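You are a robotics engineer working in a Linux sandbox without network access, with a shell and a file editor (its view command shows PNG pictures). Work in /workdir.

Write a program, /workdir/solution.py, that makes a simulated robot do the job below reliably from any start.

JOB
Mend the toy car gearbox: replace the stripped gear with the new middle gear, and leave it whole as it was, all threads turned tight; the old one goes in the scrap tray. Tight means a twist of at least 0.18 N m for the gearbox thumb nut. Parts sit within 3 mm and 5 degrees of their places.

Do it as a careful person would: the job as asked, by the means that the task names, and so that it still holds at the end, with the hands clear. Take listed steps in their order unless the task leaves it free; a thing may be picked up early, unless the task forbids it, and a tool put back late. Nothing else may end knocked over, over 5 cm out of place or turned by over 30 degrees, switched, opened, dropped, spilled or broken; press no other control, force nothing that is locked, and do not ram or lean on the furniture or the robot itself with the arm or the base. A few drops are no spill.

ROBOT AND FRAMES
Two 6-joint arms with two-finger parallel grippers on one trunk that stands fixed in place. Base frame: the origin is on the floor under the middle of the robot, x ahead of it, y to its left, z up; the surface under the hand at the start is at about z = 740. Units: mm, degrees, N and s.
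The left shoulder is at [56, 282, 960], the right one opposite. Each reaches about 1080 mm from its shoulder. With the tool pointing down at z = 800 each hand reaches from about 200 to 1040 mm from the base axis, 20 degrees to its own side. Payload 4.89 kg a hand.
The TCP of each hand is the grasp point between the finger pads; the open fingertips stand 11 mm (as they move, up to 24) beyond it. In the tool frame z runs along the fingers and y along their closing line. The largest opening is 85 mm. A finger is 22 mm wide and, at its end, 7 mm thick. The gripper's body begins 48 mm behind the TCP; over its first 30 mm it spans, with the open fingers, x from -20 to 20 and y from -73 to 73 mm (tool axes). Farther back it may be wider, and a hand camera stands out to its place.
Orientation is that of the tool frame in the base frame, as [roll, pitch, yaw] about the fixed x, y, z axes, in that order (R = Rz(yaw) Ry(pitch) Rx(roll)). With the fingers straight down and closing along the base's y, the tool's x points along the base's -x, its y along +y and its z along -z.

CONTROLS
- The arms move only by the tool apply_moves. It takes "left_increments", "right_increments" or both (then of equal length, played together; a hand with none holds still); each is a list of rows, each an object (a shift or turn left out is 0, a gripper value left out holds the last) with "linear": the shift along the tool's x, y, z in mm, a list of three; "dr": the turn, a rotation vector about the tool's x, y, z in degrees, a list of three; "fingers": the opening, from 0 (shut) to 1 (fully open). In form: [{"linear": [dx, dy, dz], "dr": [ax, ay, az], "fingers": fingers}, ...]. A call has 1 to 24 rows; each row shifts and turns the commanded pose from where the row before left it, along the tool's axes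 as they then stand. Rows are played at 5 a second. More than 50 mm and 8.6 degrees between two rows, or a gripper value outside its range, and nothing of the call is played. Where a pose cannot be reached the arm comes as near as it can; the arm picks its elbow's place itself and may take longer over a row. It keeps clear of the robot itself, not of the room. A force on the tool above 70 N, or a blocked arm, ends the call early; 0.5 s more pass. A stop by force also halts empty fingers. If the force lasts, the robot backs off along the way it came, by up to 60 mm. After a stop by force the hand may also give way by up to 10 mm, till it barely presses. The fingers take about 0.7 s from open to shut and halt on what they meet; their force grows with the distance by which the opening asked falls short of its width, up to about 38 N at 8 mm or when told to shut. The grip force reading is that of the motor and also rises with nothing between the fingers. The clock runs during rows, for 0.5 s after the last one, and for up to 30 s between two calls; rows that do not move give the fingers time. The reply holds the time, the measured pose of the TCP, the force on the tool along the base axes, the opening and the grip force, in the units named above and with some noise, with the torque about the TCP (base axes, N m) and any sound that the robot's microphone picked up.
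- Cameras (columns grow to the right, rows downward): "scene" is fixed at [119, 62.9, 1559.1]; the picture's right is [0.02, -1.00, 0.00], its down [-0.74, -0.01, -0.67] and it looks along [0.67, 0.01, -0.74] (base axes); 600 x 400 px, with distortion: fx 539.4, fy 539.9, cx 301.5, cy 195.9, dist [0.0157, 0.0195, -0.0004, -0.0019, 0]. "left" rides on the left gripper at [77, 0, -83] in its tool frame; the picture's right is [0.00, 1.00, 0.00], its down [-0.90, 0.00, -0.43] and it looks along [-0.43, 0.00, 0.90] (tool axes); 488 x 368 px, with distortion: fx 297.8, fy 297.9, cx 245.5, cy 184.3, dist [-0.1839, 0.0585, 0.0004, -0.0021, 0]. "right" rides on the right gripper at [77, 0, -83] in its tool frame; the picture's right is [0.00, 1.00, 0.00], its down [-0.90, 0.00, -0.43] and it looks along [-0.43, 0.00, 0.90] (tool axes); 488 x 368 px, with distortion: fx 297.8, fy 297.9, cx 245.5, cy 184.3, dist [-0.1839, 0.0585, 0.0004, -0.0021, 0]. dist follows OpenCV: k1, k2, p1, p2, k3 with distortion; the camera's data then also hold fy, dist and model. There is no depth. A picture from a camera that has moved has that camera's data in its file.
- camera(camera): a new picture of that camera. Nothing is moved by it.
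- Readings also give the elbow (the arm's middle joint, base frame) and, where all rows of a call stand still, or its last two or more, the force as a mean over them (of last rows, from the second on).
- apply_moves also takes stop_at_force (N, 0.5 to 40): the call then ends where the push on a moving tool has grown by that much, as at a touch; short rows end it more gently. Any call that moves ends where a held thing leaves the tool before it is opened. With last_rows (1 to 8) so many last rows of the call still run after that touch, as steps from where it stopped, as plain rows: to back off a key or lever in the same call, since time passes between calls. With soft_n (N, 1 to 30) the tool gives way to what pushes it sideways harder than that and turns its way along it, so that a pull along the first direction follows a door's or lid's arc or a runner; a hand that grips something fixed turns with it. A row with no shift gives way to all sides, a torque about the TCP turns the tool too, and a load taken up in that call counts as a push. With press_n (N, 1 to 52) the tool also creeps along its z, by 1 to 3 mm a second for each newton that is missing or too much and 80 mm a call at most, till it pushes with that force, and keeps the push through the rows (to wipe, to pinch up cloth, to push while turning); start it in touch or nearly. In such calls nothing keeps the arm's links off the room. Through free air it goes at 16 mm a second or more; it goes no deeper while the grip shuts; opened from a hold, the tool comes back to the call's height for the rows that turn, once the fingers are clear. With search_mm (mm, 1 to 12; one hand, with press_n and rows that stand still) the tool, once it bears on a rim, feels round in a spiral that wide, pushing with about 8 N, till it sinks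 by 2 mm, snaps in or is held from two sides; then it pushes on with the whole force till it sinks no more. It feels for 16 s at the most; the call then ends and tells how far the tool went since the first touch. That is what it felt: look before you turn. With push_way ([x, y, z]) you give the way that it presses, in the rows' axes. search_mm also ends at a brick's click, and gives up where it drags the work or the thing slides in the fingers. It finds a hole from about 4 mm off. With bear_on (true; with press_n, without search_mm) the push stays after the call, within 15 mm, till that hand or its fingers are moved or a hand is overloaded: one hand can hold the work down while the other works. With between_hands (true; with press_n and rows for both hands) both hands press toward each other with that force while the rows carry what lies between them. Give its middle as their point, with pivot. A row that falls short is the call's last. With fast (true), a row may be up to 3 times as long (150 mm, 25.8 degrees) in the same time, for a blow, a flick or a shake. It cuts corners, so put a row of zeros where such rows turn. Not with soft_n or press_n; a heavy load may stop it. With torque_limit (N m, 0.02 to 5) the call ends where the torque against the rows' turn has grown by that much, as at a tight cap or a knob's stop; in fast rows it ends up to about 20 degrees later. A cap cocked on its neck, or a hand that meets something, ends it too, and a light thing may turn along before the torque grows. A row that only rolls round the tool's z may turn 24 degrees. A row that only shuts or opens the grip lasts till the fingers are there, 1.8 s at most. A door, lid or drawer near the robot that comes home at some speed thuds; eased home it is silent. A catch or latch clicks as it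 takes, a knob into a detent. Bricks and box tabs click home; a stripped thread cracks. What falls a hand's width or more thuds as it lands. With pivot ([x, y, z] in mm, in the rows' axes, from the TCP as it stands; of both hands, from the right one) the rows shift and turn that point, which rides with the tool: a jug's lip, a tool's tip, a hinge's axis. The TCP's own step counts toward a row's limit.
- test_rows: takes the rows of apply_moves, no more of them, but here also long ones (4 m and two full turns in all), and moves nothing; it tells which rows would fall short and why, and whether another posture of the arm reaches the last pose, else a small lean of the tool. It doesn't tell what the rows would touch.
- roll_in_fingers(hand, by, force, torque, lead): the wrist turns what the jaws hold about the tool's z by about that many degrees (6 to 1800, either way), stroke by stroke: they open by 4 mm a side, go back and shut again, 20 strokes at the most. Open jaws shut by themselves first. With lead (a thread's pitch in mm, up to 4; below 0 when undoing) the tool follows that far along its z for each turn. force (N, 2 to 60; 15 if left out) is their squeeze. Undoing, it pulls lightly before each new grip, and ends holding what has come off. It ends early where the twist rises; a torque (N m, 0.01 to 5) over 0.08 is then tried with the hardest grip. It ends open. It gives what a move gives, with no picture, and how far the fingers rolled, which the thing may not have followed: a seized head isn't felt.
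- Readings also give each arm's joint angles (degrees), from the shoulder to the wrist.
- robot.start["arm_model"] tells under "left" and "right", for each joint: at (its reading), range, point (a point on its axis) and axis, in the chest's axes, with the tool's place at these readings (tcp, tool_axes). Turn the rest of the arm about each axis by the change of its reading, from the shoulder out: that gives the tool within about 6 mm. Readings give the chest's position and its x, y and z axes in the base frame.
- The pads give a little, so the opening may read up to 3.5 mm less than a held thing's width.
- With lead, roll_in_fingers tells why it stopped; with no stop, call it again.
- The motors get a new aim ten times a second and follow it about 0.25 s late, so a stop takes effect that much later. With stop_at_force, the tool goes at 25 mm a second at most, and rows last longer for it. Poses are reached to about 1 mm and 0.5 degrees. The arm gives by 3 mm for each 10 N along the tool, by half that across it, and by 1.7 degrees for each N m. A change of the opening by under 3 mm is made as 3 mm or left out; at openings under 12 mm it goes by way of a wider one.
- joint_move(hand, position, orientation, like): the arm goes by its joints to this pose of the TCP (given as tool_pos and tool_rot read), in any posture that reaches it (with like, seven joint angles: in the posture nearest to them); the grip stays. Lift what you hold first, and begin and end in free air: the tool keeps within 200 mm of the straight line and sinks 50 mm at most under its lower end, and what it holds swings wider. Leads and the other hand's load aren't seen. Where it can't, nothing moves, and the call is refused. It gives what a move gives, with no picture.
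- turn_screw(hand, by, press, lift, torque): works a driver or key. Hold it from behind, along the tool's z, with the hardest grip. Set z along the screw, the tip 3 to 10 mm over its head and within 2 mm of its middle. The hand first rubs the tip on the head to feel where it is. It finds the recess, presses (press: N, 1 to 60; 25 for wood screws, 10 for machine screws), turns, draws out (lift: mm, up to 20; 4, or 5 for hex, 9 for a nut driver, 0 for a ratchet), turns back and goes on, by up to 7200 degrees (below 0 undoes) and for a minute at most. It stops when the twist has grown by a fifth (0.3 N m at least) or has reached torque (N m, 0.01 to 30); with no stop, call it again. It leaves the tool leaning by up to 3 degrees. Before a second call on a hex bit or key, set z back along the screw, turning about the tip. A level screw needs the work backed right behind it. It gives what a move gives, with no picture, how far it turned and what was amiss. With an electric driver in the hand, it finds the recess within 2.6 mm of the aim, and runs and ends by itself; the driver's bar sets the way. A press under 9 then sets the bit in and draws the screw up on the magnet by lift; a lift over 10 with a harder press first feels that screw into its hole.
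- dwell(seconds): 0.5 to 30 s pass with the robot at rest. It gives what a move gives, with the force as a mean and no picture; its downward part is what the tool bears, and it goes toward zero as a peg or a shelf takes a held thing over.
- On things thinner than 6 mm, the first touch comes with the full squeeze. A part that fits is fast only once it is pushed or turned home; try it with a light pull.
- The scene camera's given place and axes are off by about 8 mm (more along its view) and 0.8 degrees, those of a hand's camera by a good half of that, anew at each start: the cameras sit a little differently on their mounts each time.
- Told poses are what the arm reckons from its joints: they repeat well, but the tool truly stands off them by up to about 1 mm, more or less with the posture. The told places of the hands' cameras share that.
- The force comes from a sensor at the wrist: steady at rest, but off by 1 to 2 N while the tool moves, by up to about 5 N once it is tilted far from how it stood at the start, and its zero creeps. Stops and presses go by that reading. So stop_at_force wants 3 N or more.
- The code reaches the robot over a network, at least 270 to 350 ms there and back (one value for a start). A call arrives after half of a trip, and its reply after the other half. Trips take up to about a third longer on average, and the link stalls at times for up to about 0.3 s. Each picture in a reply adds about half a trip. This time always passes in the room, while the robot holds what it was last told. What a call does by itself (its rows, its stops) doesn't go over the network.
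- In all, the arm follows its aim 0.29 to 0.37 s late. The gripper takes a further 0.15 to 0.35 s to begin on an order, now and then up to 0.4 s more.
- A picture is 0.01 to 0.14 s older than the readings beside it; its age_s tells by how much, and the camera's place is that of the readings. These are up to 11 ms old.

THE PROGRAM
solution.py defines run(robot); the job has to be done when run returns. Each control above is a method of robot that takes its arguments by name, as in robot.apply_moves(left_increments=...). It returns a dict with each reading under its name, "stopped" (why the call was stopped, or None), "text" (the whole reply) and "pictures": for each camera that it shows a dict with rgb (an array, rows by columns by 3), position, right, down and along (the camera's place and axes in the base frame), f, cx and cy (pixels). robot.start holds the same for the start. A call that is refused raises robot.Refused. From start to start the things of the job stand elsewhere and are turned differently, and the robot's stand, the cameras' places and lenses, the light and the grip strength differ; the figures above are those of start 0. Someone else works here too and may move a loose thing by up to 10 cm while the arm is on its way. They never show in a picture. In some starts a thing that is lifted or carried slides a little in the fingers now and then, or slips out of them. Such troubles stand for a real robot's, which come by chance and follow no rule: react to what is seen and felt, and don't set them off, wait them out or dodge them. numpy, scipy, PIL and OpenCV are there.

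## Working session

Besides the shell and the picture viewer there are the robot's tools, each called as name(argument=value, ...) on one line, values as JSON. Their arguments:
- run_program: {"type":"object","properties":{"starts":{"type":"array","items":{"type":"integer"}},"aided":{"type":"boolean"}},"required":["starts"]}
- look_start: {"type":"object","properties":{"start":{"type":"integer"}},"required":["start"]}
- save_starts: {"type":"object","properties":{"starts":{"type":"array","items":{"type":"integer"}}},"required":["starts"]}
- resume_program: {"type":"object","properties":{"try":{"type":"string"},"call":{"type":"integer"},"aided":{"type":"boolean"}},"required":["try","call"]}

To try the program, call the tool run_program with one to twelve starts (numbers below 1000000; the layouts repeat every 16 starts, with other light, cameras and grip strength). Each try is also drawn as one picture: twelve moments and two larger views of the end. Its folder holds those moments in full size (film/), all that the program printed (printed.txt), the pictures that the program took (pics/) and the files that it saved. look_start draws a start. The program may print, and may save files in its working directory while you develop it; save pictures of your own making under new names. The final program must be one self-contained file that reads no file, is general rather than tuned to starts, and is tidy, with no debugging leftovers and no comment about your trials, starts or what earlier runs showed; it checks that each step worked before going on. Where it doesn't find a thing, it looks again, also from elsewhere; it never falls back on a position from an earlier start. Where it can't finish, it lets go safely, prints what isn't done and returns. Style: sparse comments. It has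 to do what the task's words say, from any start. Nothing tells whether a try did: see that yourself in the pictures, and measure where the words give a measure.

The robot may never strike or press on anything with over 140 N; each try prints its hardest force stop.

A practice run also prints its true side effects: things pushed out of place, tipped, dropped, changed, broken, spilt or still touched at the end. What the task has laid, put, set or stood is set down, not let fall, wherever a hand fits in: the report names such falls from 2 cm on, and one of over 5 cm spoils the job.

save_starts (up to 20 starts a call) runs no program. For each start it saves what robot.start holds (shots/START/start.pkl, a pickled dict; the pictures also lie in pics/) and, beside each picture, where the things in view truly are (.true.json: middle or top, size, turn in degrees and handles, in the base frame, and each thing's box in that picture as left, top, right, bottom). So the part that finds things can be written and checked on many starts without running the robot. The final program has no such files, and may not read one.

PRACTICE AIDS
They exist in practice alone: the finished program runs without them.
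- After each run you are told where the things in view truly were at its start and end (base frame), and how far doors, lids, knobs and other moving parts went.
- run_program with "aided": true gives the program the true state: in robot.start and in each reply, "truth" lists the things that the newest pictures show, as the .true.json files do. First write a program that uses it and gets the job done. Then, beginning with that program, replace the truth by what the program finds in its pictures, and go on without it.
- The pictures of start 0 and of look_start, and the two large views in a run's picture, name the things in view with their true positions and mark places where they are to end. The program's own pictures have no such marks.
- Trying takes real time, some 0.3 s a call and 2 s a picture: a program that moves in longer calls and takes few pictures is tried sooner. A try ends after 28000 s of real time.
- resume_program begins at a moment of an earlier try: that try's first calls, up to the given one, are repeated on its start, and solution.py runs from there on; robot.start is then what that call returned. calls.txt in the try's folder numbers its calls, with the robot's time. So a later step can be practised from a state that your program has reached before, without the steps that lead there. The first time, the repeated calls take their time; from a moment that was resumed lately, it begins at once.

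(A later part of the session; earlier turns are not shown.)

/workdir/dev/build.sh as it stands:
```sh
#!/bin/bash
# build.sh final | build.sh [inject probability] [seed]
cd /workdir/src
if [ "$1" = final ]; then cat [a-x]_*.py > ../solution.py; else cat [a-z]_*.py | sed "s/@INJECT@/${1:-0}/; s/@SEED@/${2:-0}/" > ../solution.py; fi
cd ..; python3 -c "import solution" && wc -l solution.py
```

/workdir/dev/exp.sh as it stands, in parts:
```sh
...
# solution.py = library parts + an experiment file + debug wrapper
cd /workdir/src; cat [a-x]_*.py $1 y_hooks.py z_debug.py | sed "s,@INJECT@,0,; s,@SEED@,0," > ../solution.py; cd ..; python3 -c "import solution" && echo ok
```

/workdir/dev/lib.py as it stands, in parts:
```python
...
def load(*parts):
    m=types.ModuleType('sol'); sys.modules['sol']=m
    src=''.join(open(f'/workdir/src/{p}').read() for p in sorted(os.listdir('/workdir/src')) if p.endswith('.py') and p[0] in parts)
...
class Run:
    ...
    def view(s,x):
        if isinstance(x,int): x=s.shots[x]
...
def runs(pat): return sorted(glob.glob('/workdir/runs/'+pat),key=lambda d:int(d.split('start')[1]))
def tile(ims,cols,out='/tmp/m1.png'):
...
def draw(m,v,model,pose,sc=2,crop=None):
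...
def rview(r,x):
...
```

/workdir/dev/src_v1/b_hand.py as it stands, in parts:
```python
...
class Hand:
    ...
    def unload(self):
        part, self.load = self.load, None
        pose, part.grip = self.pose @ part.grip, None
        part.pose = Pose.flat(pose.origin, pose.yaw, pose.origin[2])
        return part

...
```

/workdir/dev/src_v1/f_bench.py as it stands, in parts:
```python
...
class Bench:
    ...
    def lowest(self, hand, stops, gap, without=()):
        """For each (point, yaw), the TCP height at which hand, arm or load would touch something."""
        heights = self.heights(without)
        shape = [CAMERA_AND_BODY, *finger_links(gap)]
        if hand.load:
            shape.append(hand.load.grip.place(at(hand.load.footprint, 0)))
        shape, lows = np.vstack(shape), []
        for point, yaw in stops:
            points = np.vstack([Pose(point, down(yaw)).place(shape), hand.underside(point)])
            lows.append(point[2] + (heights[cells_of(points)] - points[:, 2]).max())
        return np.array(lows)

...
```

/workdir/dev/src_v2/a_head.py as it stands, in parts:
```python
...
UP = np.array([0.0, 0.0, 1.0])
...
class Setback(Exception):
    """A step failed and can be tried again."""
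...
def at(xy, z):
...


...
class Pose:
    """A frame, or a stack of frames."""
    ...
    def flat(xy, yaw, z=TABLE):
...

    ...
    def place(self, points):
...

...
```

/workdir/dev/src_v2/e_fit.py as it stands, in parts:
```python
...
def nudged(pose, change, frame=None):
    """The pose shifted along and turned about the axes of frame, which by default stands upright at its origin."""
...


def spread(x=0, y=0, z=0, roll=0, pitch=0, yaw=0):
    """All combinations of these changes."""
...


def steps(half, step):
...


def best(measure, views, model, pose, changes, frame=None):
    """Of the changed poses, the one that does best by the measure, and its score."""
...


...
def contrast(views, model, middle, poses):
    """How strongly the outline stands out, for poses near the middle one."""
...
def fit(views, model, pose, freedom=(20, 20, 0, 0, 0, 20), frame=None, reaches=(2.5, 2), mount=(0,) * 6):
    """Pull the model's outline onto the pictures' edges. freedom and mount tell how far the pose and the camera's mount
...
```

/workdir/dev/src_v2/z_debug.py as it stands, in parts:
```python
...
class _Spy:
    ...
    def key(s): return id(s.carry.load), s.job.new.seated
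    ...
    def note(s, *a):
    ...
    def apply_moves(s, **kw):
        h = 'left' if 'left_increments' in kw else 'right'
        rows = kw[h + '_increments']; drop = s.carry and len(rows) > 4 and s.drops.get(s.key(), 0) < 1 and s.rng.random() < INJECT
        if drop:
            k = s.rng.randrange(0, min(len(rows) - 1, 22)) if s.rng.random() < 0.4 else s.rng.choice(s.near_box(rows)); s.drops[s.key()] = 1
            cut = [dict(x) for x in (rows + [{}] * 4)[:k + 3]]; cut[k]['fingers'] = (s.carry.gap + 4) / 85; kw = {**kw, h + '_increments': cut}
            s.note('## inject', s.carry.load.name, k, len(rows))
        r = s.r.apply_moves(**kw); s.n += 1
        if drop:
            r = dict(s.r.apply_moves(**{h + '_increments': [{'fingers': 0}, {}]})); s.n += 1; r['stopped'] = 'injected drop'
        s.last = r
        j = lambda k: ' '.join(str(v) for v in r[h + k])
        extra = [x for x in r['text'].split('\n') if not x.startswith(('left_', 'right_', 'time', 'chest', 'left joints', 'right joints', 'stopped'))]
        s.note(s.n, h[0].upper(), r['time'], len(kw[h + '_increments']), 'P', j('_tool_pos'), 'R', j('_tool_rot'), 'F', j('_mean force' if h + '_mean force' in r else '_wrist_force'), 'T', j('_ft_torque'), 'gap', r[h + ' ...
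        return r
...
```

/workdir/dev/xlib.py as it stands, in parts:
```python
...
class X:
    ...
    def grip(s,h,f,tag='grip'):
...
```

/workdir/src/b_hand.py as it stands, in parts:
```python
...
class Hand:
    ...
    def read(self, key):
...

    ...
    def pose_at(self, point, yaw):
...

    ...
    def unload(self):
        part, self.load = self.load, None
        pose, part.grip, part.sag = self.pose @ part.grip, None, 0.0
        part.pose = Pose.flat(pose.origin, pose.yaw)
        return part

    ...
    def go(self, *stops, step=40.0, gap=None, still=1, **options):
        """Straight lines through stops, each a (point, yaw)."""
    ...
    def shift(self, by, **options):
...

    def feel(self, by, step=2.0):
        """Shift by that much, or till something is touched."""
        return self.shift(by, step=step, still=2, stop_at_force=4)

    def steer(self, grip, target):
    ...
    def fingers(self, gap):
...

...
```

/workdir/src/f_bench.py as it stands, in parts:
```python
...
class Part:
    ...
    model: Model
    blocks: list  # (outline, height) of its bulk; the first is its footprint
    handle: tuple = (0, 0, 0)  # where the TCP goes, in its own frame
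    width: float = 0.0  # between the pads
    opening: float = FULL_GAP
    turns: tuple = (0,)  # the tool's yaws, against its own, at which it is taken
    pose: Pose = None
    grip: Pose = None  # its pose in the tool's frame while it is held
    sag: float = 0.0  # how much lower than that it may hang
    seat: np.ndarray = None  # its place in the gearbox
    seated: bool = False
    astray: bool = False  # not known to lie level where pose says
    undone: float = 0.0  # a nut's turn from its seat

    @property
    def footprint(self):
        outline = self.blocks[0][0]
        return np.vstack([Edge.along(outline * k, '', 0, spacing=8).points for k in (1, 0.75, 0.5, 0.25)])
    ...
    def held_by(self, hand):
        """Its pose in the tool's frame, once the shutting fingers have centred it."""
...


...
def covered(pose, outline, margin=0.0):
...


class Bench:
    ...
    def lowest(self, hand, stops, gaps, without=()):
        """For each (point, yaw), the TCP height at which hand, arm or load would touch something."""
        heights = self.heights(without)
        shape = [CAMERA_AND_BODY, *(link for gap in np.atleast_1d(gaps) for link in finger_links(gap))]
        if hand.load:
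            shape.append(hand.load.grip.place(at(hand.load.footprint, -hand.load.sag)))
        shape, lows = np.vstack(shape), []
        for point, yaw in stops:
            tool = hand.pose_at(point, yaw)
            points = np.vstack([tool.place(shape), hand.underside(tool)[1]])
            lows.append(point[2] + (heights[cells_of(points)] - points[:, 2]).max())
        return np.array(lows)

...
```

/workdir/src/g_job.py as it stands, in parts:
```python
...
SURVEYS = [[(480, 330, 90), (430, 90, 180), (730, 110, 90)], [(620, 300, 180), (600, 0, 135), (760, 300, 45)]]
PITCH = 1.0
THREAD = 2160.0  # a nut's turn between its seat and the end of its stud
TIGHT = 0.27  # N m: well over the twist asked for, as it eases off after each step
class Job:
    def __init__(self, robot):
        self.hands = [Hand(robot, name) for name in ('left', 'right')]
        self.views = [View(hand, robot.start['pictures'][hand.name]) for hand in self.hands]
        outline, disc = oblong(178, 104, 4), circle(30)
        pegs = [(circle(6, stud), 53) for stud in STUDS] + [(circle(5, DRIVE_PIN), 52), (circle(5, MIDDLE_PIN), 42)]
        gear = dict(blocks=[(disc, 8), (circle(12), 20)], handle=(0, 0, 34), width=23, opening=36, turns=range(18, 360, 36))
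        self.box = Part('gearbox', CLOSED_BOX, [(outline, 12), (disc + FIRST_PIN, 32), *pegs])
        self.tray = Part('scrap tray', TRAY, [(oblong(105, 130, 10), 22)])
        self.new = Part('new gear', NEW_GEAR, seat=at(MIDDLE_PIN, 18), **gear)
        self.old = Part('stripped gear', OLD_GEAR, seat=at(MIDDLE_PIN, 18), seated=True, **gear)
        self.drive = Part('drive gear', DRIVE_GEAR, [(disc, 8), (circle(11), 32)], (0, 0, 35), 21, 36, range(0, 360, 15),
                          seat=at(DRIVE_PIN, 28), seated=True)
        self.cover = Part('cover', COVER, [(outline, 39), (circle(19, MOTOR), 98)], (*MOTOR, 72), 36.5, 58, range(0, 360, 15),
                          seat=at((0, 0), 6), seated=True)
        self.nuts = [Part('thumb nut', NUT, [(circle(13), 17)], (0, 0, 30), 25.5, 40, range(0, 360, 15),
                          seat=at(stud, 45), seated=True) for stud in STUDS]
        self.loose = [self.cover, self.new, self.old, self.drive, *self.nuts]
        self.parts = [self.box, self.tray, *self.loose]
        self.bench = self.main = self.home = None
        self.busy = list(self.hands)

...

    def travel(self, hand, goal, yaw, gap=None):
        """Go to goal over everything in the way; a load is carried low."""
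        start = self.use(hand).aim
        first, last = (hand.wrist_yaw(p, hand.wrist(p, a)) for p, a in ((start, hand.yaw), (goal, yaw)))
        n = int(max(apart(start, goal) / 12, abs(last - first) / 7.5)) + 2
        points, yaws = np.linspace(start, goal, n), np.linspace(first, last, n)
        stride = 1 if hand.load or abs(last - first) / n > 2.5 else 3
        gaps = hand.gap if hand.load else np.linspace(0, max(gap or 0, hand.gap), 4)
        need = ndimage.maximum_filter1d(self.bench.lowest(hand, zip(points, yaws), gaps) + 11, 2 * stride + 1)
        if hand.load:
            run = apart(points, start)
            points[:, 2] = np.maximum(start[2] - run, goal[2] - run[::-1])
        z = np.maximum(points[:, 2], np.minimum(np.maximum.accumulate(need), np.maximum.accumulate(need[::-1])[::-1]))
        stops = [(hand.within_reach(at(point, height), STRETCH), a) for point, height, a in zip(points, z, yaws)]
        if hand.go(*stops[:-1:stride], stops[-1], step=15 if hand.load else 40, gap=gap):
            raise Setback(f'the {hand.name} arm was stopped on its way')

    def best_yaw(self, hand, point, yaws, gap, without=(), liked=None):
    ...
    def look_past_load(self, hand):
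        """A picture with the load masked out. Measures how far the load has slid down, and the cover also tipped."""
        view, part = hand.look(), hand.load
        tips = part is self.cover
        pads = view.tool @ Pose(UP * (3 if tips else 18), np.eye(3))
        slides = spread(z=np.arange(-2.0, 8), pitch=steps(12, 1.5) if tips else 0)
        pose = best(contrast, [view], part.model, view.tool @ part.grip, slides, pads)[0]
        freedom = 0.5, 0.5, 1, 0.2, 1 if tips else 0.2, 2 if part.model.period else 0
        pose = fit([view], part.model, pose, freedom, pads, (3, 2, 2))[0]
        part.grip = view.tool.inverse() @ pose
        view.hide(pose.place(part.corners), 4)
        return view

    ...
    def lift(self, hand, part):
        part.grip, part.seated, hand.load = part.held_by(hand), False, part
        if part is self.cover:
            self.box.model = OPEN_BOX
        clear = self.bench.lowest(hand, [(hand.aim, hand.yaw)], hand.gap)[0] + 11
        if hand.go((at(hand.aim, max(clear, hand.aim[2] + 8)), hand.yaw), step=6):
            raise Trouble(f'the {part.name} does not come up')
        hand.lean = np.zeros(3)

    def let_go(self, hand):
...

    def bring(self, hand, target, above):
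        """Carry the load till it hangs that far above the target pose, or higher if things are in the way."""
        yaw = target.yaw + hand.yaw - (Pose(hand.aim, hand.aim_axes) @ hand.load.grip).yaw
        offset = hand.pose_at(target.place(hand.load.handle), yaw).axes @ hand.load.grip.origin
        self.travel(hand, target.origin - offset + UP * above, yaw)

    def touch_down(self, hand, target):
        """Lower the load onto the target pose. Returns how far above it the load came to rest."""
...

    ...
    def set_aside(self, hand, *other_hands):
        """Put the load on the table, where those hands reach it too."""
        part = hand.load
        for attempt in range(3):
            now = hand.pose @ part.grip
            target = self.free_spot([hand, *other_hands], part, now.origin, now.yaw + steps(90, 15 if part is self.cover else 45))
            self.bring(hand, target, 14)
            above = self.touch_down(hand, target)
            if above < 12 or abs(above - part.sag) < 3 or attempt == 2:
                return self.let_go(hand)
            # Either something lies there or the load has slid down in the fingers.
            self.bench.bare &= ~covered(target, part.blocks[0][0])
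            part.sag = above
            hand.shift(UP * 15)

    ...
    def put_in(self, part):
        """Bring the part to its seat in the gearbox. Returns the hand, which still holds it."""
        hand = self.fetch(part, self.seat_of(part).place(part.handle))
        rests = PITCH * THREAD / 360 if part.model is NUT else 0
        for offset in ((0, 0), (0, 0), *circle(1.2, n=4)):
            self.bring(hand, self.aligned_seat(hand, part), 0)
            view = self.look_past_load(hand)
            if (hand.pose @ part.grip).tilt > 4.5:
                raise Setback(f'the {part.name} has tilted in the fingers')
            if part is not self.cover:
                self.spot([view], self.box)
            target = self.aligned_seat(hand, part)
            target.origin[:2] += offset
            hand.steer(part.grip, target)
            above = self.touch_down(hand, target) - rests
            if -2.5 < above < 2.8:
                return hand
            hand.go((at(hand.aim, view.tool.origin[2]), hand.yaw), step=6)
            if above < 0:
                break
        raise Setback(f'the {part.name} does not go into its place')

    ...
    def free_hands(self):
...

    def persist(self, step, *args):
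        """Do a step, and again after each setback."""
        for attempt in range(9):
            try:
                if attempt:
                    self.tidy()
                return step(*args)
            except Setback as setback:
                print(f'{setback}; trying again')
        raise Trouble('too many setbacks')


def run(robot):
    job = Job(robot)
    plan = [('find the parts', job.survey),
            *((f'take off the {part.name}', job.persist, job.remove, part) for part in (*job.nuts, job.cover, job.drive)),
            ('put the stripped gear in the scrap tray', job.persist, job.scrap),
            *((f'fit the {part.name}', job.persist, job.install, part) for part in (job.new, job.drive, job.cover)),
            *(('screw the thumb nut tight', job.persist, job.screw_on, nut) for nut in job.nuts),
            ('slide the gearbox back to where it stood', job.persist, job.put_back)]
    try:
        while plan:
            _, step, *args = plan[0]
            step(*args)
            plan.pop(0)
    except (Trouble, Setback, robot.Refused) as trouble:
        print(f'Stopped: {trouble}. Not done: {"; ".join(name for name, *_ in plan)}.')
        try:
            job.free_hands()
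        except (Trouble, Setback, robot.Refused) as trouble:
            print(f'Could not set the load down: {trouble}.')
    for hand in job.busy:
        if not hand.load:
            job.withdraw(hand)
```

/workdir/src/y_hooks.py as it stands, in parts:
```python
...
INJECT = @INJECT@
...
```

```bash
cd /workdir && python3 - <<'E'
def sub(f,a,b):
    s=open('src/'+f).read(); assert s.count(a)==1,(f,a,s.count(a)); open('src/'+f,'w').write(s.replace(a,b))
sub('f_bench.py',"""    sag: float = 0.0  # how much lower than that it may hang
""","""    first_grip: Pose = None  # the same when it was lifted
""")
sub('f_bench.py',"at(hand.load.footprint, -hand.load.sag)","at(hand.load.footprint, 0)")
sub('b_hand.py',"pose, part.grip, part.sag = self.pose @ part.grip, None, 0.0","pose, part.grip = self.pose @ part.grip, None")
sub('g_job.py',"""            above = self.touch_down(hand, target)
            if above < 12 or abs(above - part.sag) < 3 or attempt == 2:
                return self.let_go(hand)
            # Either something lies there or the load has slid down in the fingers.
            self.bench.bare &= ~covered(target, part.blocks[0][0])
            part.sag = above
""","""            if self.touch_down(hand, target) < 15 or attempt == 2:
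                return self.let_go(hand)
            self.bench.bare &= ~covered(target, part.blocks[0][0])
""")
sub('b_hand.py','''        """Shift by that much, or till something is touched."""
        return self.shift(by, step=step, still=2, stop_at_force=4)
''','''        """Shift by that much, or till something is touched. An early stop can be noise, so it has to repeat."""
        goal = self.aim + by
        for _ in range(2):
            stopped = self.go((goal, self.yaw), step=step, still=2, stop_at_force=4)
            if not stopped or np.linalg.norm(goal - self.aim) < 8:
                break
        return stopped
''')
sub('g_job.py',"PITCH = 1.0\n","CLEARANCE = 13.0\nPITCH = 1.0\n")
sub('g_job.py',"(0, 0, 35), 21, 36","(0, 0, 39), 21, 36")
sub('g_job.py','''    def travel(self, hand, goal, yaw, gap=None):
        """Go to goal over everything in the way; a load is carried low."""''','''    def travel(self, hand, goal, yaw, gap=None, leg=None):
        """Go to goal over everything in the way, a load low; with leg, only so many steps. Tells whether it got there."""''')
sub('g_job.py',"gaps) + 11, 2 * stride + 1)","gaps) + CLEARANCE, 2 * stride + 1)")
sub('g_job.py',"""        if hand.go(*stops[:-1:stride], stops[-1], step=15 if hand.load else 40, gap=gap):
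            raise Setback(f'the {hand.name} arm was stopped on its way')
""","""        stops = stops[:-1:stride] + stops[-1:]
        if hand.go(*stops[:leg], step=15 if hand.load else 40, gap=gap):
            raise Setback(f'the {hand.name} arm was stopped on its way')
        return stops[:leg] == stops
""".replace("stops[:leg] == stops","leg is None or len(stops) <= leg"))
sub('g_job.py',"hand.gap)[0] + 11","hand.gap)[0] + CLEARANCE")
sub('g_job.py',"""        part.grip, part.seated, hand.load = part.held_by(hand), False, part
""","""        part.grip = part.first_grip = part.held_by(hand)
        part.seated, hand.load = False, part
""")
sub('g_job.py',"""        slides = spread(z=np.arange(-2.0, 8), pitch=steps(12, 1.5) if tips else 0)
        pose = best(contrast, [view], part.model, view.tool @ part.grip, slides, pads)[0]
""","""        slides = spread(z=np.arange(-2.0, 46 if tips else 10), pitch=steps(12, 1.5) if tips else 0)
        pose = best(contrast, [view], part.model, view.tool @ part.first_grip, slides, pads)[0]
""")
sub('g_job.py',"""        yaw = target.yaw + hand.yaw - (Pose(hand.aim, hand.aim_axes) @ hand.load.grip).yaw
        offset = hand.pose_at(target.place(hand.load.handle), yaw).axes @ hand.load.grip.origin
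        self.travel(hand, target.origin - offset + UP * above, yaw)
""","""        part = hand.load
        for _ in range(60):
            # The cover can slide far down and stay in the fingers, so it goes in short legs with a look before each.
            if part is self.cover:
                self.look_past_load(hand)
            yaw = target.yaw + hand.yaw - (Pose(hand.aim, hand.aim_axes) @ part.grip).yaw
            offset = hand.pose_at(target.place(part.handle), yaw).axes @ part.grip.origin
            if self.travel(hand, target.origin - offset + UP * above, yaw, leg=3 if part is self.cover else None):
                return
        raise Setback(f'the {part.name} cannot be brought there')
""")
sub('g_job.py',"""            if (hand.pose @ part.grip).tilt > 4.5:
                raise Setback(f'the {part.name} has tilted in the fingers')
""","""            if (hand.pose @ part.grip).tilt > 4.5 or part.grip.origin[2] > part.first_grip.origin[2] + 9.5:
                raise Setback(f'the {part.name} has slid in the fingers')
""")
sub('g_job.py',"now.yaw + steps(90, 15 if part is self.cover else 45))","now.yaw + (steps(180, 15) if part is self.cover else steps(90, 45)))")
sub('g_job.py',"""    def persist(self""","""    def give_up(self):
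        \"\"\"Empty the hands; with no better place, lower the load where it is.\"\"\"
        try:
            self.free_hands()
        except (Trouble, Setback):
            for hand in self.busy:
                if hand.load:
                    self.touch_down(hand, Pose.flat(hand.aim, 0))
                    self.let_go(hand)

    def persist(self""")
sub('g_job.py',"            job.free_hands()\n        except (Trouble, Setback, robot.Refused)","            job.give_up()\n        except (Setback, robot.Refused)")
E
cat > /tmp/t1.py <<'E'
import sys; sys.path.insert(0,'/workdir/dev')
from lib import *
m=load(*'abcdefg')
ims=[]
for d in runs('026_start*')+runs('025_start*'):
    r=Run(m,d)
    for x in r.shots:
        if x.get('held')=='cover':
            v=rview(r,x); g=m.Pose(*x['grip']); pads=v.tool@m.Pose(m.UP*3,np.eye(3))
            sl=m.spread(z=np.arange(-2.,46),pitch=m.steps(12,1.5)); P=m.nudged(v.tool@g,sl,pads)
            sc=m.contrast([v],m.COVER,v.tool@g,P); k=sc.argmax(); p=m.Pose(P.origin[k],P.axes[k])
            p2,sh=m.fit([v],m.COVER,p,(.5,.5,1,.2,1,2),pads,(3,2,2))
            far=abs(sl[:,2]-sl[k,2])>4
            t=[t for t in x['truth'] if t['name']=='gearbox cover'][0]
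            print(d[-8:],sl[k,[2,4]],'%.0f next %.0f share %.2f'%(sc[k],sc[far].max(),sh),np.round(p2.place([0,0,46.5]),1),round(p2.yaw,1),round(p2.tilt,1),t['centre'],t['yaw'],t.get('tilt'))
            if '123' in d or len(ims)<1: ims.append(draw(m,v,m.COVER,p2,1))
tile(ims,2)
E
python3 /tmp/t1.py
```

```text
start112 [0.  1.5] 126 next 64 share 0.47 [814.4   5.5 856.9] -129.3 0.2 [815.0, 6.0, 856.0] -129.0 0
start113 [0. 0.] 133 next 79 share 0.52 [ 630.5 -182.4  856.9] -111.8 0.2 [631.0, -182.0, 857.0] -112.0 0
start114 [-1.  0.] 136 next 78 share 0.67 [673.1  38.6 857.2] -172.8 0.2 [674.0, 39.0, 857.0] -173.0 0
start115 [0.  1.5] 132 next 77 share 0.55 [736.2  18.6 857.9] 45.7 0.8 [736.0, 19.0, 857.0] 46.0 0
start116 [2.  1.5] 121 next 52 share 0.49 [621.7 -87.6 857. ] 172.0 0.6 [622.0, -88.0, 857.0] 172.0 0
start117 [0. 0.] 138 next 63 share 0.64 [829.8 -22.7 856.8] -82.8 0.3 [829.0, -22.0, 857.0] -83.0 0
start118 [-1.  0.] 141 next 86 share 0.83 [ 695.1 -126.   856.9] -101.2 0.2 [696.0, -125.0, 856.0] -101.0 0
start119 [0. 0.] 125 next 59 share 0.77 [678.5 -57.  856.9] -155.7 0.3 [679.0, -57.0, 857.0] -156.0 0
start120 [ 1.  -1.5] 137 next 61 share 0.57 [ 556.  -159.4  854.5] -98.3 2.0 [556.0, -159.0, 854.0] -99.0 3
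start121 [1.  1.5] 129 next 69 share 0.48 [658.5  49.6 857.3] 149.6 0.8 [659.0, 50.0, 857.0] 149.0 0
start122 [0. 0.] 129 next 68 share 0.47 [731.8  -8.8 856.7] 152.2 0.3 [732.0, -9.0, 856.0] 152.0 0
start123 [31.  6.] 59 next 46 share 0.30 [ 650.4 -220.9  832.5] -137.5 5.1 [649.0, -220.0, 828.0] -140.0 1
start100 [0. 0.] 138 next 79 share 0.75 [621.2 -89.4 857.1] 173.8 0.1 [622.0, -90.0, 857.0] 174.0 0
start101 [1.  1.5] 143 next 70 share 0.54 [829.5 -20.6 857.7] -81.5 0.6 [829.0, -20.0, 858.0] -82.0 0
start102 [0. 0.] 150 next 71 share 0.85 [ 694.8 -124.6  856.7] -100.1 0.4 [695.0, -124.0, 857.0] -100.0 0
start103 [0. 0.] 134 next 64 share 0.49 [679.7 -56.7 856.9] -158.8 0.2 [680.0, -57.0, 857.0] -159.0 0
start104 [0. 0.] 140 next 84 share 0.48 [ 554.  -160.7  857.9] -100.6 0.5 [554.0, -160.0, 858.0] -101.0 0
start105 [0.  1.5] 133 next 77 share 0.45 [660.7  50.8 857.3] 153.3 0.4 [661.0, 51.0, 857.0] 153.0 0
start106 [0. 0.] 139 next 77 share 0.85 [729.2  -7.5 856.6] 152.8 0.4 [730.0, -8.0, 857.0] 153.0 0
start107 [0.  1.5] 130 next 68 share 0.50 [ 650.  -221.3  856.9] -136.7 0.2 [650.0, -221.0, 857.0] -136.0 0
start108 [0. 0.] 137 next 73 share 0.52 [650.2 -49.9 857.3] -149.9 0.4 [651.0, -50.0, 857.0] -150.0 0
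start109 [-1.  0.] 146 next 84 share 0.52 [606.7 -72.  856.7] -149.8 0.2 [607.0, -72.0, 856.0] -150.0 0
start110 [0. 0.] 139 next 71 share 0.51 [663.5  46.4 857.7] -111.5 0.3 [663.0, 47.0, 857.0] -111.0 0
start111 [-1.  0.] 144 next 83 share 0.87 [565.3 -24.  856.7] -169.1 0.3 [566.0, -25.0, 856.0] -169.0 0
```

```bash
cd /workdir && sed -i 's/sl=m.spread(z=np.arange(-2.,46),pitch=m.steps(12,1.5));/sl=m.spread(z=np.arange(-2.,46),pitch=m.steps(12,1.5),yaw=m.steps(3,1.5)); import time; t0=time.time();/; s/sl\[k,\[2,4\]\]/sl[k,[2,4,5]],round(time.time()-t0,1)/' /tmp/t1.py && python3 /tmp/t1.py | sed -n '1,13p'
```

```text
start112 [0.  1.5 0. ] 0.2 126 next 64 share 0.47 [814.4   5.5 856.9] -129.3 0.2 [815.0, 6.0, 856.0] -129.0 0
start113 [0. 0. 0.] 0.1 133 next 79 share 0.52 [ 630.5 -182.4  856.9] -111.8 0.2 [631.0, -182.0, 857.0] -112.0 0
start114 [-1.  0.  0.] 0.1 136 next 78 share 0.67 [673.1  38.6 857.2] -172.8 0.2 [674.0, 39.0, 857.0] -173.0 0
start115 [0.  1.5 0. ] 0.1 132 next 77 share 0.55 [736.2  18.6 857.9] 45.7 0.8 [736.0, 19.0, 857.0] 46.0 0
start116 [2.  1.5 0. ] 0.1 121 next 52 share 0.49 [621.7 -87.6 857. ] 172.0 0.6 [622.0, -88.0, 857.0] 172.0 0
start117 [0. 0. 0.] 0.1 138 next 63 share 0.64 [829.8 -22.7 856.8] -82.8 0.3 [829.0, -22.0, 857.0] -83.0 0
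start118 [-1.  0.  0.] 0.1 141 next 86 share 0.83 [ 695.1 -126.   856.9] -101.2 0.2 [696.0, -125.0, 856.0] -101.0 0
start119 [0. 0. 0.] 0.1 125 next 59 share 0.77 [678.5 -57.  856.9] -155.7 0.3 [679.0, -57.0, 857.0] -156.0 0
start120 [ 1.  -1.5  0. ] 0.1 137 next 61 share 0.57 [ 556.  -159.4  854.5] -98.3 2.0 [556.0, -159.0, 854.0] -99.0 3
start121 [1.  1.5 0. ] 0.1 129 next 69 share 0.48 [658.5  49.6 857.3] 149.6 0.8 [659.0, 50.0, 857.0] 149.0 0
start122 [0. 0. 0.] 0.1 129 next 68 share 0.47 [731.8  -8.8 856.7] 152.2 0.3 [732.0, -9.0, 856.0] 152.0 0
start123 [32.   4.5  3. ] 0.1 95 next 77 share 0.33 [ 648.6 -219.8  830.5] -139.8 4.6 [649.0, -220.0, 828.0] -140.0 1
start100 [0. 0. 0.] 0.1 138 next 79 share 0.75 [621.2 -89.4 857.1] 173.8 0.1 [622.0, -90.0, 857.0] 174.0 0
```

```bash
cd /workdir && python3 - <<'E'
def sub(f,a,b):
    s=open('src/'+f).read(); assert s.count(a)==1,(f,a,s.count(a)); open('src/'+f,'w').write(s.replace(a,b))
sub('g_job.py',"slides = spread(z=np.arange(-2.0, 46 if tips else 10), pitch=steps(12, 1.5) if tips else 0)",
 "slides = spread(z=np.arange(-2, 46), pitch=steps(12, 1.5), yaw=steps(3, 1.5)) if tips else spread(z=np.arange(-2, 8))")
sub('g_job.py',"part.first_grip.origin[2] + 9.5","part.first_grip.origin[2] + 8")
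sub('z_debug.py',"""        if drop:
            k = s.rng""","""        if s.carry and s.carry.load.name == 'cover':
            drop = False
            if s.drops.get(s.key(), 0) < 1 and s.rng.random() < INJECT / 4:
                s.drops[s.key()] = 1; s.note('## inject cover slide'); s.n += 1
                s.r.apply_moves(**{h + '_increments': [{'fingers': 41 / 85}, {'fingers': 0}, {}]})
        if drop:
            k = s.rng""")
sub('z_debug.py',"s.drops.get(s.key(), 0) < 1 and s.rng.random() < INJECT\n","s.drops.get(s.key(), 0) < 1 and s.rng.random() < INJECT / 4\n")
E
dev/build.sh 0.7 1
```

```text
1462 solution.py
```

run_program(starts=[123,124,125,126,127,128,131,116], aided=true)

```text
start 123: the program ran to its end; ended at 1201 s after 529 calls; force stops 0; side effects: none; picture: runs/027_start123/film.png
truly, at the start (base frame, mm): gearbox base middle [650.0, -221.0, 766.0], turned -140.0 degrees; middle gear middle [732.0, -73.0, 750.0], turned 56.0 degrees; drive gear middle [611.0, -253.0, 782.0], turned -140.0 degrees; gearbox cover middle [650.0, -221.0, 793.0], turned -140.0 degrees; gearbox thumb nut middle [624.0, -191.0, 793.0], turned -140.0 degrees; gearbox thumb nut middle [675.0, -252.0, 793.0], turned -140.0 degrees; scrap tray inside top [583.0, -39.0, 744.0], turned -65.0 degrees; scrap tray middle [583.0, -39.0, 751.0], turned -65.0 degrees; gearbox leaflet middle [858.0, -341.0, 873.0], turned -140.0 degrees
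truly, at the end (base frame, mm): gearbox base middle [661.0, -207.0, 766.0], turned -136.0 degrees; middle gear middle [652.0, -216.0, 768.0], turned 7.0 degrees; drive gear middle [624.0, -242.0, 782.0], turned -135.0 degrees; gearbox cover middle [662.0, -207.0, 793.0], turned -136.0 degrees; gearbox thumb nut middle [607.0, -171.0, 752.0], turned 45.0 degrees; gearbox thumb nut middle [688.0, -236.0, 793.0], turned 46.0 degrees; stripped gear middle [582.0, -39.0, 754.0], turned -117.0 degrees; scrap tray inside top [583.0, -39.0, 744.0], turned -65.0 degrees
the cover slipped out of the fingers; trying again
the fingers did not get hold of the cover; trying again
the cover slipped out of the fingers; trying again
the thumb nut does not lie level; trying again
the fingers did not get hold of the thumb nut; trying again
the fingers did not get hold of the thumb nut; trying again
the fingers did not get hold of the thumb nut; trying again
the fingers did not get hold of the thumb nut; trying again
the fingers did not get hold of the thumb nut; trying again
the fingers did not get hold of the thumb nut; trying again
the fingers did not get hold of the thumb nut; trying again
the fingers did not get hold of the thumb nut; trying again
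Stopped: too many setbacks. Not done: screw the thumb nut tight; slide the gearbox back to where it stood.

start 124: the program ran to its end; ended at 880 s after 377 calls; force stops 0; side effects: none; picture: runs/027_start124/film.png
truly, at the start (base frame, mm): gearbox base middle [650.0, -52.0, 766.0], turned -151.0 degrees; middle gear middle [877.0, 39.0, 750.0], turned -146.0 degrees; drive gear middle [605.0, -76.0, 782.0], turned -151.0 degrees; gearbox cover middle [650.0, -52.0, 793.0], turned -151.0 degrees; gearbox thumb nut middle [630.0, -17.0, 793.0], turned -151.0 degrees; gearbox thumb nut middle [669.0, -87.0, 793.0], turned -151.0 degrees; scrap tray inside top [460.0, -134.0, 744.0], turned -135.0 degrees; gearbox leaflet middle [912.0, -265.0, 873.0], turned -118.0 degrees; scrap tray middle [460.0, -134.0, 751.0], turned -135.0 degrees; circuit breaker middle [951.0, 75.0, 777.0], turned -135.0 degrees
truly, at the end (base frame, mm): gearbox base middle [669.0, -56.0, 766.0], turned -130.0 degrees; first gear middle [684.0, -36.0, 758.0], turned -131.0 degrees; middle gear middle [877.0, 39.0, 750.0], turned -146.0 degrees; drive gear middle [787.0, -101.0, 754.0], turned -144.0 degrees; gearbox cover middle [671.0, -211.0, 786.0], turned -148.0 degrees; gearbox thumb nut middle [527.0, 10.0, 748.0], turned -8.0 degrees; gearbox thumb nut middle [605.0, 44.0, 748.0], turned 15.0 degrees; stripped gear middle [604.0, -33.0, 752.0], turned -112.0 degrees; scrap tray inside top [460.0, -134.0, 744.0], turned -135.0 degrees
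the thumb nut slipped out of the fingers; trying again
the fingers did not get hold of the thumb nut; trying again
the cover slipped out of the fingers; trying again
the fingers did not get hold of the cover; trying again
the stripped gear slipped out of the fingers; trying again
the fingers did not get hold of the stripped gear; trying again
the fingers did not get hold of the stripped gear; trying again
the fingers did not get hold of the stripped gear; trying again
the fingers did not get hold of the stripped gear; trying again
the fingers did not get hold of the stripped gear; trying again
the fingers did not get hold of the stripped gear; trying again
the fingers did not get hold of the stripped gear; trying again
the fingers did not get hold of the stripped gear; trying again
Stopped: too many setbacks. Not done: put the stripped gear in the scrap tray; fit the new gear; fit the drive gear; fit the cover; screw the thumb nut tight; screw the thumb nut tight; slide the gearbox back to where it stood.

start 125: the program ran to its end; ended at 1026 s after 418 calls; force stops 0; side effects: none; picture: runs/027_start125/film.png
truly, at the start (base frame, mm): gearbox base middle [606.0, -71.0, 766.0], turned -155.0 degrees; middle gear middle [710.0, -178.0, 750.0], turned 125.0 degrees; drive gear middle [560.0, -93.0, 782.0], turned -155.0 degrees; gearbox cover middle [606.0, -71.0, 793.0], turned -155.0 degrees; gearbox thumb nut middle [588.0, -35.0, 793.0], turned -155.0 degrees; gearbox thumb nut middle [622.0, -108.0, 793.0], turned -155.0 degrees; scrap tray inside top [389.0, -134.0, 744.0], turned -135.0 degrees; gearbox leaflet middle [841.0, -326.0, 873.0], turned -146.0 degrees; circuit breaker middle [880.0, 75.0, 777.0], turned -135.0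 degrees; circuit breaker middle [911.0, 115.0, 777.0], turned -135.0 degrees
truly, at the end (base frame, mm): gearbox base middle [606.0, -72.0, 766.0], turned -155.0 degrees; middle gear middle [594.0, -77.0, 768.0], turned 167.0 degrees; drive gear middle [560.0, -93.0, 782.0], turned -142.0 degrees; gearbox cover middle [606.0, -71.0, 793.0], turned -155.0 degrees; gearbox thumb nut middle [588.0, -36.0, 793.0], turned -55.0 degrees; gearbox thumb nut middle [622.0, -108.0, 793.0], turned -67.0 degrees; stripped gear middle [389.0, -134.0, 754.0], turned -153.0 degrees; scrap tray inside top [389.0, -134.0, 744.0], turned -135.0 degrees
the thumb nut slipped out of the fingers; trying again
the cover has slid in the fingers; trying again
the thumb nut slipped out of the fingers; trying again
the thumb nut slipped out of the fingers; trying again

start 126: the program ran to its end; ended at 1033 s after 431 calls; force stops 0; side effects: none; picture: runs/027_start126/film.png
truly, at the start (base frame, mm): gearbox base middle [659.0, 46.0, 766.0], turned -114.0 degrees; middle gear middle [656.0, -156.0, 750.0], turned 59.0 degrees; drive gear middle [638.0, -1.0, 782.0], turned -114.0 degrees; gearbox cover middle [659.0, 46.0, 793.0], turned -114.0 degrees; gearbox thumb nut middle [623.0, 61.0, 793.0], turned -114.0 degrees; gearbox thumb nut middle [695.0, 28.0, 793.0], turned -114.0 degrees; scrap tray inside top [424.0, -28.0, 744.0], turned -135.0 degrees; gearbox leaflet middle [853.0, -258.0, 873.0], turned -131.0 degrees; scrap tray middle [424.0, -28.0, 751.0], turned -135.0 degrees
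truly, at the end (base frame, mm): gearbox base middle [659.0, 45.0, 766.0], turned -114.0 degrees; drive gear middle [638.0, -2.0, 782.0], turned -79.0 degrees; gearbox cover middle [660.0, 45.0, 793.0], turned -114.0 degrees; gearbox thumb nut middle [623.0, 60.0, 793.0], turned -24.0 degrees; gearbox thumb nut middle [695.0, 27.0, 793.0], turned 24.0 degrees; stripped gear middle [424.0, -28.0, 754.0], turned -117.0 degrees; scrap tray inside top [424.0, -28.0, 744.0], turned -135.0 degrees
the stripped gear slipped out of the fingers; trying again
the cover slipped out of the fingers; trying again

start 127: the program ran to its end; ended at 920 s after 376 calls; force stops 0; side effects: none; picture: runs/027_start127/film.png
truly, at the start (base frame, mm): gearbox base middle [567.0, -25.0, 766.0], turned -174.0 degrees; middle gear middle [517.0, -207.0, 750.0], turned -9.0 degrees; drive gear middle [517.0, -30.0, 782.0], turned -174.0 degrees; gearbox cover middle [567.0, -25.0, 793.0], turned -174.0 degrees; gearbox thumb nut middle [562.0, 15.0, 793.0], turned -174.0 degrees; gearbox thumb nut middle [571.0, -64.0, 793.0], turned -174.0 degrees; scrap tray inside top [354.0, -170.0, 744.0], turned -135.0 degrees; gearbox leaflet middle [794.0, -368.0, 873.0], turned -117.0 degrees; scrap tray middle [354.0, -170.0, 751.0], turned -135.0 degrees; circuit breaker middle [845.0, 39.0, 777.0], turned -135.0 degrees
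truly, at the end (base frame, mm): gearbox base middle [567.0, -24.0, 766.0], turned -174.0 degrees; middle gear middle [554.0, -25.0, 768.0], turned 5.0 degrees; drive gear middle [516.0, -29.0, 782.0], turned -174.0 degrees; gearbox cover middle [567.0, -25.0, 793.0], turned -174.0 degrees; gearbox thumb nut middle [561.0, 16.0, 793.0], turned -162.0 degrees; gearbox thumb nut middle [570.0, -64.0, 793.0], turned -55.0 degrees; stripped gear middle [353.0, -170.0, 754.0], turned -176.0 degrees; scrap tray inside top [354.0, -170.0, 744.0], turned -135.0 degrees
the thumb nut slipped out of the fingers; trying again

start 128: the program ran to its end; ended at 1093 s after 471 calls; force stops 0; side effects: none; picture: runs/027_start128/film.png
truly, at the start (base frame, mm): gearbox base middle [814.0, 2.0, 766.0], turned -131.0 degrees; middle gear middle [865.0, 165.0, 750.0], turned -5.0 degrees; drive gear middle [781.0, -36.0, 782.0], turned -131.0 degrees; gearbox cover middle [814.0, 2.0, 793.0], turned -131.0 degrees; gearbox thumb nut middle [784.0, 28.0, 793.0], turned -131.0 degrees; gearbox thumb nut middle [844.0, -25.0, 793.0], turned -131.0 degrees; scrap tray inside top [622.0, 128.0, 744.0], turned -15.0 degrees; scrap tray middle [622.0, 128.0, 751.0], turned -15.0 degrees; gearbox leaflet middle [899.0, -187.0, 873.0], turned -130.0 degrees
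truly, at the end (base frame, mm): gearbox base middle [814.0, 2.0, 766.0], turned -131.0 degrees; drive gear middle [781.0, -36.0, 782.0], turned -118.0 degrees; gearbox cover middle [814.0, 2.0, 793.0], turned -131.0 degrees; gearbox thumb nut middle [784.0, 28.0, 793.0], turned -12.0 degrees; gearbox thumb nut middle [844.0, -25.0, 793.0], turned -151.0 degrees; stripped gear middle [622.0, 128.0, 754.0], turned -118.0 degrees; scrap tray inside top [622.0, 128.0, 744.0], turned -15.0 degrees
the cover slipped out of the fingers; trying again
the drive gear slipped out of the fingers; trying again
the fingers did not get hold of the drive gear; trying again
the cover slipped out of the fingers; trying again

start 131: the program ran to its end; ended at 1538 s after 654 calls; force stops 0; side effects: none; picture: runs/027_start131/film.png
truly, at the start (base frame, mm): gearbox base middle [736.0, 18.0, 766.0], turned 44.0 degrees; middle gear middle [807.0, -141.0, 750.0], turned -28.0 degrees; drive gear middle [773.0, 54.0, 782.0], turned 44.0 degrees; gearbox cover middle [736.0, 18.0, 793.0], turned 44.0 degrees; gearbox thumb nut middle [765.0, -10.0, 793.0], turned 44.0 degrees; gearbox thumb nut middle [709.0, 48.0, 793.0], turned 44.0 degrees; scrap tray inside top [930.0, 120.0, 744.0], turned 90.0 degrees; circuit breaker middle [730.0, -375.0, 777.0], turned 90.0 degrees; earth leakage switch middle [610.0, -420.0, 777.0], turned 90.0 degrees; circuit breaker middle [737.0, -425.0, 777.0], turned 90.0 degrees; blank module middle [612.0, -490.0, 773.0], turned 90.0 degrees; circuit breaker middle [732.0, -475.0, 777.0], turned 90.0 degrees; circuit breaker middle [735.0, -525.0, 777.0], turned 90.0 degrees; main switch middle [615.0, -560.0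, 777.0], turned 90.0 degrees; gearbox leaflet middle [461.0, -48.0, 873.0], turned 97.0 degrees; circuit breaker middle [738.0, -575.0, 777.0], turned 90.0 degrees
truly, at the end (base frame, mm): gearbox base middle [750.0, 14.0, 766.0], turned 33.0 degrees; drive gear middle [793.0, 42.0, 782.0], turned 108.0 degrees; gearbox cover middle [750.0, 13.0, 793.0], turned 33.0 degrees; gearbox thumb nut middle [821.0, 140.0, 748.0], turned -147.0 degrees; gearbox thumb nut middle [731.0, 83.0, 752.0], turned 146.0 degrees; stripped gear middle [928.0, 120.0, 754.0], turned 63.0 degrees; scrap tray inside top [930.0, 120.0, 744.0], turned 90.0 degrees; fuse box leaflet middle [411.0, -795.0, 873.0], turned 90.0 degrees; blank module middle [612.0, -490.0, 773.0], turned 90.0 degrees; main switch middle [615.0, -560.0, 777.0], turned 90.0 degrees; earth leakage switch middle [610.0, -420.0, 777.0], turned 90.0 degrees
the cover slipped out of the fingers; trying again
the drive gear slipped out of the fingers; trying again
the stripped gear slipped out of the fingers; trying again
the fingers did not get hold of the stripped gear; trying again
the fingers did not get hold of the stripped gear; trying again
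the cover slipped out of the fingers; trying again
the cover does not go into its place; trying again
the thumb nut slipped out of the fingers; trying again
the fingers did not get hold of the thumb nut; trying again
the fingers did not get hold of the thumb nut; trying again
the fingers did not get hold of the thumb nut; trying again
the fingers did not get hold of the thumb nut; trying again
the fingers did not get hold of the thumb nut; trying again
the fingers did not get hold of the thumb nut; trying again
the fingers did not get hold of the thumb nut; trying again
the fingers did not get hold of the thumb nut; trying again
Stopped: too many setbacks. Not done: screw the thumb nut tight; screw the thumb nut tight; slide the gearbox back to where it stood.

start 116: the program ran to its end; ended at 1022 s after 432 calls; force stops 0; side effects: none; picture: runs/027_start116/film.png
truly, at the start (base frame, mm): gearbox base middle [623.0, -90.0, 766.0], turned 170.0 degrees; middle gear middle [783.0, 35.0, 750.0], turned 103.0 degrees; drive gear middle [573.0, -81.0, 782.0], turned 170.0 degrees; gearbox cover middle [623.0, -90.0, 793.0], turned 170.0 degrees; gearbox thumb nut middle [629.0, -50.0, 793.0], turned 170.0 degrees; gearbox thumb nut middle [615.0, -129.0, 793.0], turned 170.0 degrees; scrap tray inside top [389.0, -64.0, 744.0], turned -135.0 degrees; gearbox leaflet middle [819.0, -237.0, 873.0], turned -134.0 degrees; scrap tray middle [389.0, -64.0, 751.0], turned -135.0 degrees
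truly, at the end (base frame, mm): gearbox base middle [623.0, -90.0, 766.0], turned 170.0 degrees; middle gear middle [610.0, -87.0, 768.0], turned 53.0 degrees; drive gear middle [573.0, -81.0, 782.0], turned 172.0 degrees; gearbox cover middle [623.0, -90.0, 793.0], turned 170.0 degrees; gearbox thumb nut middle [629.0, -50.0, 793.0], turned -99.0 degrees; gearbox thumb nut middle [615.0, -129.0, 793.0], turned -76.0 degrees; stripped gear middle [389.0, -64.0, 754.0], turned -162.0 degrees; scrap tray inside top [389.0, -64.0, 744.0], turned -135.0 degrees
the cover slipped out of the fingers; trying again
the stripped gear slipped out of the fingers; trying again
the cover has slid in the fingers; trying again
```

```bash
cd /workdir && cat dev/drops.py; python3 dev/drops.py 027 1 | cut -c1-220
```

```text
import sys; sys.path.insert(0,'/workdir/dev')
from lib import *
# pictures at the first look_about after each drop whose part ended tilted or raised
m=load(*'abcdefg'); ims=[]
TN={'stripped gear':'stripped gear','new gear':'middle gear','drive gear':'drive gear','cover':'gearbox cover','thumb nut':'gearbox thumb nut'}
REST={'stripped gear':750,'new gear':750,'drive gear':754,'cover':786,'thumb nut':748}
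for d in runs(sys.argv[1]+'_*'):
    r=Run(m,d); L=open(d+'/log.txt').read().split('\n')
    for i,l in enumerate(L):
        if 'slipped out' not in l: continue
        name=l.split("'the ")[1].split(' slipped')[0]
        n=[int(x.split()[0]) for x in L[i:] if ' camera ' in x][0]; x=[x for x in r.shots if x['n']==n][0]
        inj='inj' if '## inject' in L[i-2] else 'NAT'
        P=[p for p in x['parts'] if p[0]==name and p[3]][0][1][0]
        ts=[t for t in x['truth'] if t['name']==TN[name]]
        if not ts: print(d[-8:],name,'not in view'); continue
        t=min(ts,key=lambda t:m.apart(t['centre'],P)); b=[t for t in x['truth'] if t['name']=='gearbox base']
        loc=m.Pose.flat(b[0]['centre'][:2],b[0]['yaw']).inverse().place(t['centre'])[:2].round() if b else None
        tum=[y for y in L[i:i+60] if 'tumble' in y]
        odd=abs(t['centre'][2]-REST[name])>1 or t['tilt']>2
        print(d[-8:],inj,name,'dz',t['centre'][2]-REST[name],'tilt',t['tilt'],'moved',int(m.apart(t['centre'],P)),'in box frame',loc,(t['centre'],tum[0].split('->')[1]) if tum and odd else '')
        if odd and len(sys.argv)>2:
            v=rview(r,x); c=v.project(np.array([t['centre']]))[0].astype(int); h=130 if name=='cover' else 75
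            o=cv2.copyMakeBorder(np.clip(v.rgb,0,255),200,200,200,200,0)[c[1]+200-h:c[1]+200+h,c[0]+200-h:c[0]+200+h]
            o=cv2.resize(o,(300,300),interpolation=cv2.INTER_CUBIC); cv2.putText(o,'%s t%d'%(d.split('start')[1],t['tilt']),(5,20),0,0.6,(0,255,0),2); ims.append(o)
if ims: tile(ims,6)
start116 inj cover dz 7.0 tilt 0 moved 24 in box frame [-1. -0.] ([624.0, -90.0, 793.0], ' (620.2 -85.7 747.0 y169.9 t0.0) score 0.86')
start116 inj stripped gear dz 18.0 tilt 0 moved 24 in box frame [13.  1.] ([610.0, -88.0, 768.0], ' (609.5 -87.0 758.0 y172.2 t8.1) score 0.87')
start123 inj cover dz 7.0 tilt 0 moved 30 in box frame [ 1. -1.] ([652.0, -219.0, 793.0], ' (649.1 -220.3 744.0 y-137.0 t7.1) score 0.84')
start123 inj cover dz 17.0 tilt 22 moved 19 in box frame [ 34. -54.] ([587.0, -202.0, 803.0], ' (601.4 -205.6 759.0 y-111.4 t20.1) score 0.85')
start124 inj thumb nut dz 0.0 tilt 0 moved 50 in box frame [ -10. -105.] 
start124 inj cover dz 3.0 tilt 3 moved 34 in box frame [ 51. 103.] ([660.0, -155.0, 789.0], ' (656.4 -154.8 740.0 y-145.6 t10.1) score 0.79')
start124 inj stripped gear dz 3.0 tilt 154 moved 52 in box frame [ 56. -61.] ([560.0, -23.0, 753.0], ' (559.0 -21.9 755.0 y-146.7 t23.5) score 0.88')
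start125 inj thumb nut dz 0.0 tilt 0 moved 5 in box frame [24. 92.] 
start125 inj thumb nut dz 45.0 tilt 0 moved 27 in box frame [-49. -48.] ([631.0, -3.0, 793.0], ' (631.6 -3.7 790.0 y-44.8 t4.5) score 0.94')
start125 NAT thumb nut dz 0.0 tilt 0 moved 1 in box frame [-135.  -75.] 
start126 inj stripped gear dz 10.0 tilt 8 moved 16 in box frame [ 41. -35.] ([613.0, 20.0, 760.0], ' (612.7 19.5 747.0 y-113.1 t14.4) score 0.84')
start126 inj cover dz 21.0 tilt 12 moved 22 in box frame [-17.  27.] ([691.0, 55.0, 807.0], ' (679.5 45.2 761.0 y-111.5 t10.2) score 0.79')
start127 inj thumb nut dz 45.0 tilt 0 moved 79 in box frame [ 1. 40.] ([573.0, -66.0, 793.0], ' (479.3 113.7 750.0 y-6.6 t43.3) score 0.83')
start128 inj cover dz 7.0 tilt 0 moved 45 in box frame [0. 0.] ([815.0, 3.0, 793.0], ' (810.7 3.1 746.0 y-130.0 t2.2) score 0.90')
start128 inj drive gear dz 18.0 tilt 60 moved 20 in box frame [110. -93.] ([671.0, -22.0, 772.0], ' (670.2 -28.4 770.0 y-129.6 t20.4) score 0.63')
start128 inj cover dz 21.0 tilt 14 moved 32 in box frame [90. -4.] ([753.0, -63.0, 807.0], ' (757.2 -53.9 755.0 y-129.6 t12.7) score 0.83')
start131 inj cover dz 21.0 tilt 14 moved 35 in box frame [-68.  12.] ([680.0, -23.0, 807.0], ' (683.6 -10.7 767.0 y86.3 t14.4) score 0.67')
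start131 inj drive gear dz 24.0 tilt 58 moved 16 in box frame [55. 28.] ([781.0, 63.0, 778.0], ' (786.1 54.0 771.0 y37.9 t48.2) score 0.84')
start131 inj stripped gear dz 24.0 tilt 50 moved 52 in box frame [ 11. -20.] ([773.0, -6.0, 774.0], ' (770.2 -0.3 768.0 y38.4 t43.2) score 0.84')
start131 inj cover dz 0.0 tilt 0 moved 12 in box frame [-169. -121.] 
start131 inj thumb nut dz 4.0 tilt 90 moved 37 in box frame [24. 69.] ([732.0, 89.0, 752.0], ' (731.5 85.4 750.0 y-41.7 t40.7) score 0.86')
```

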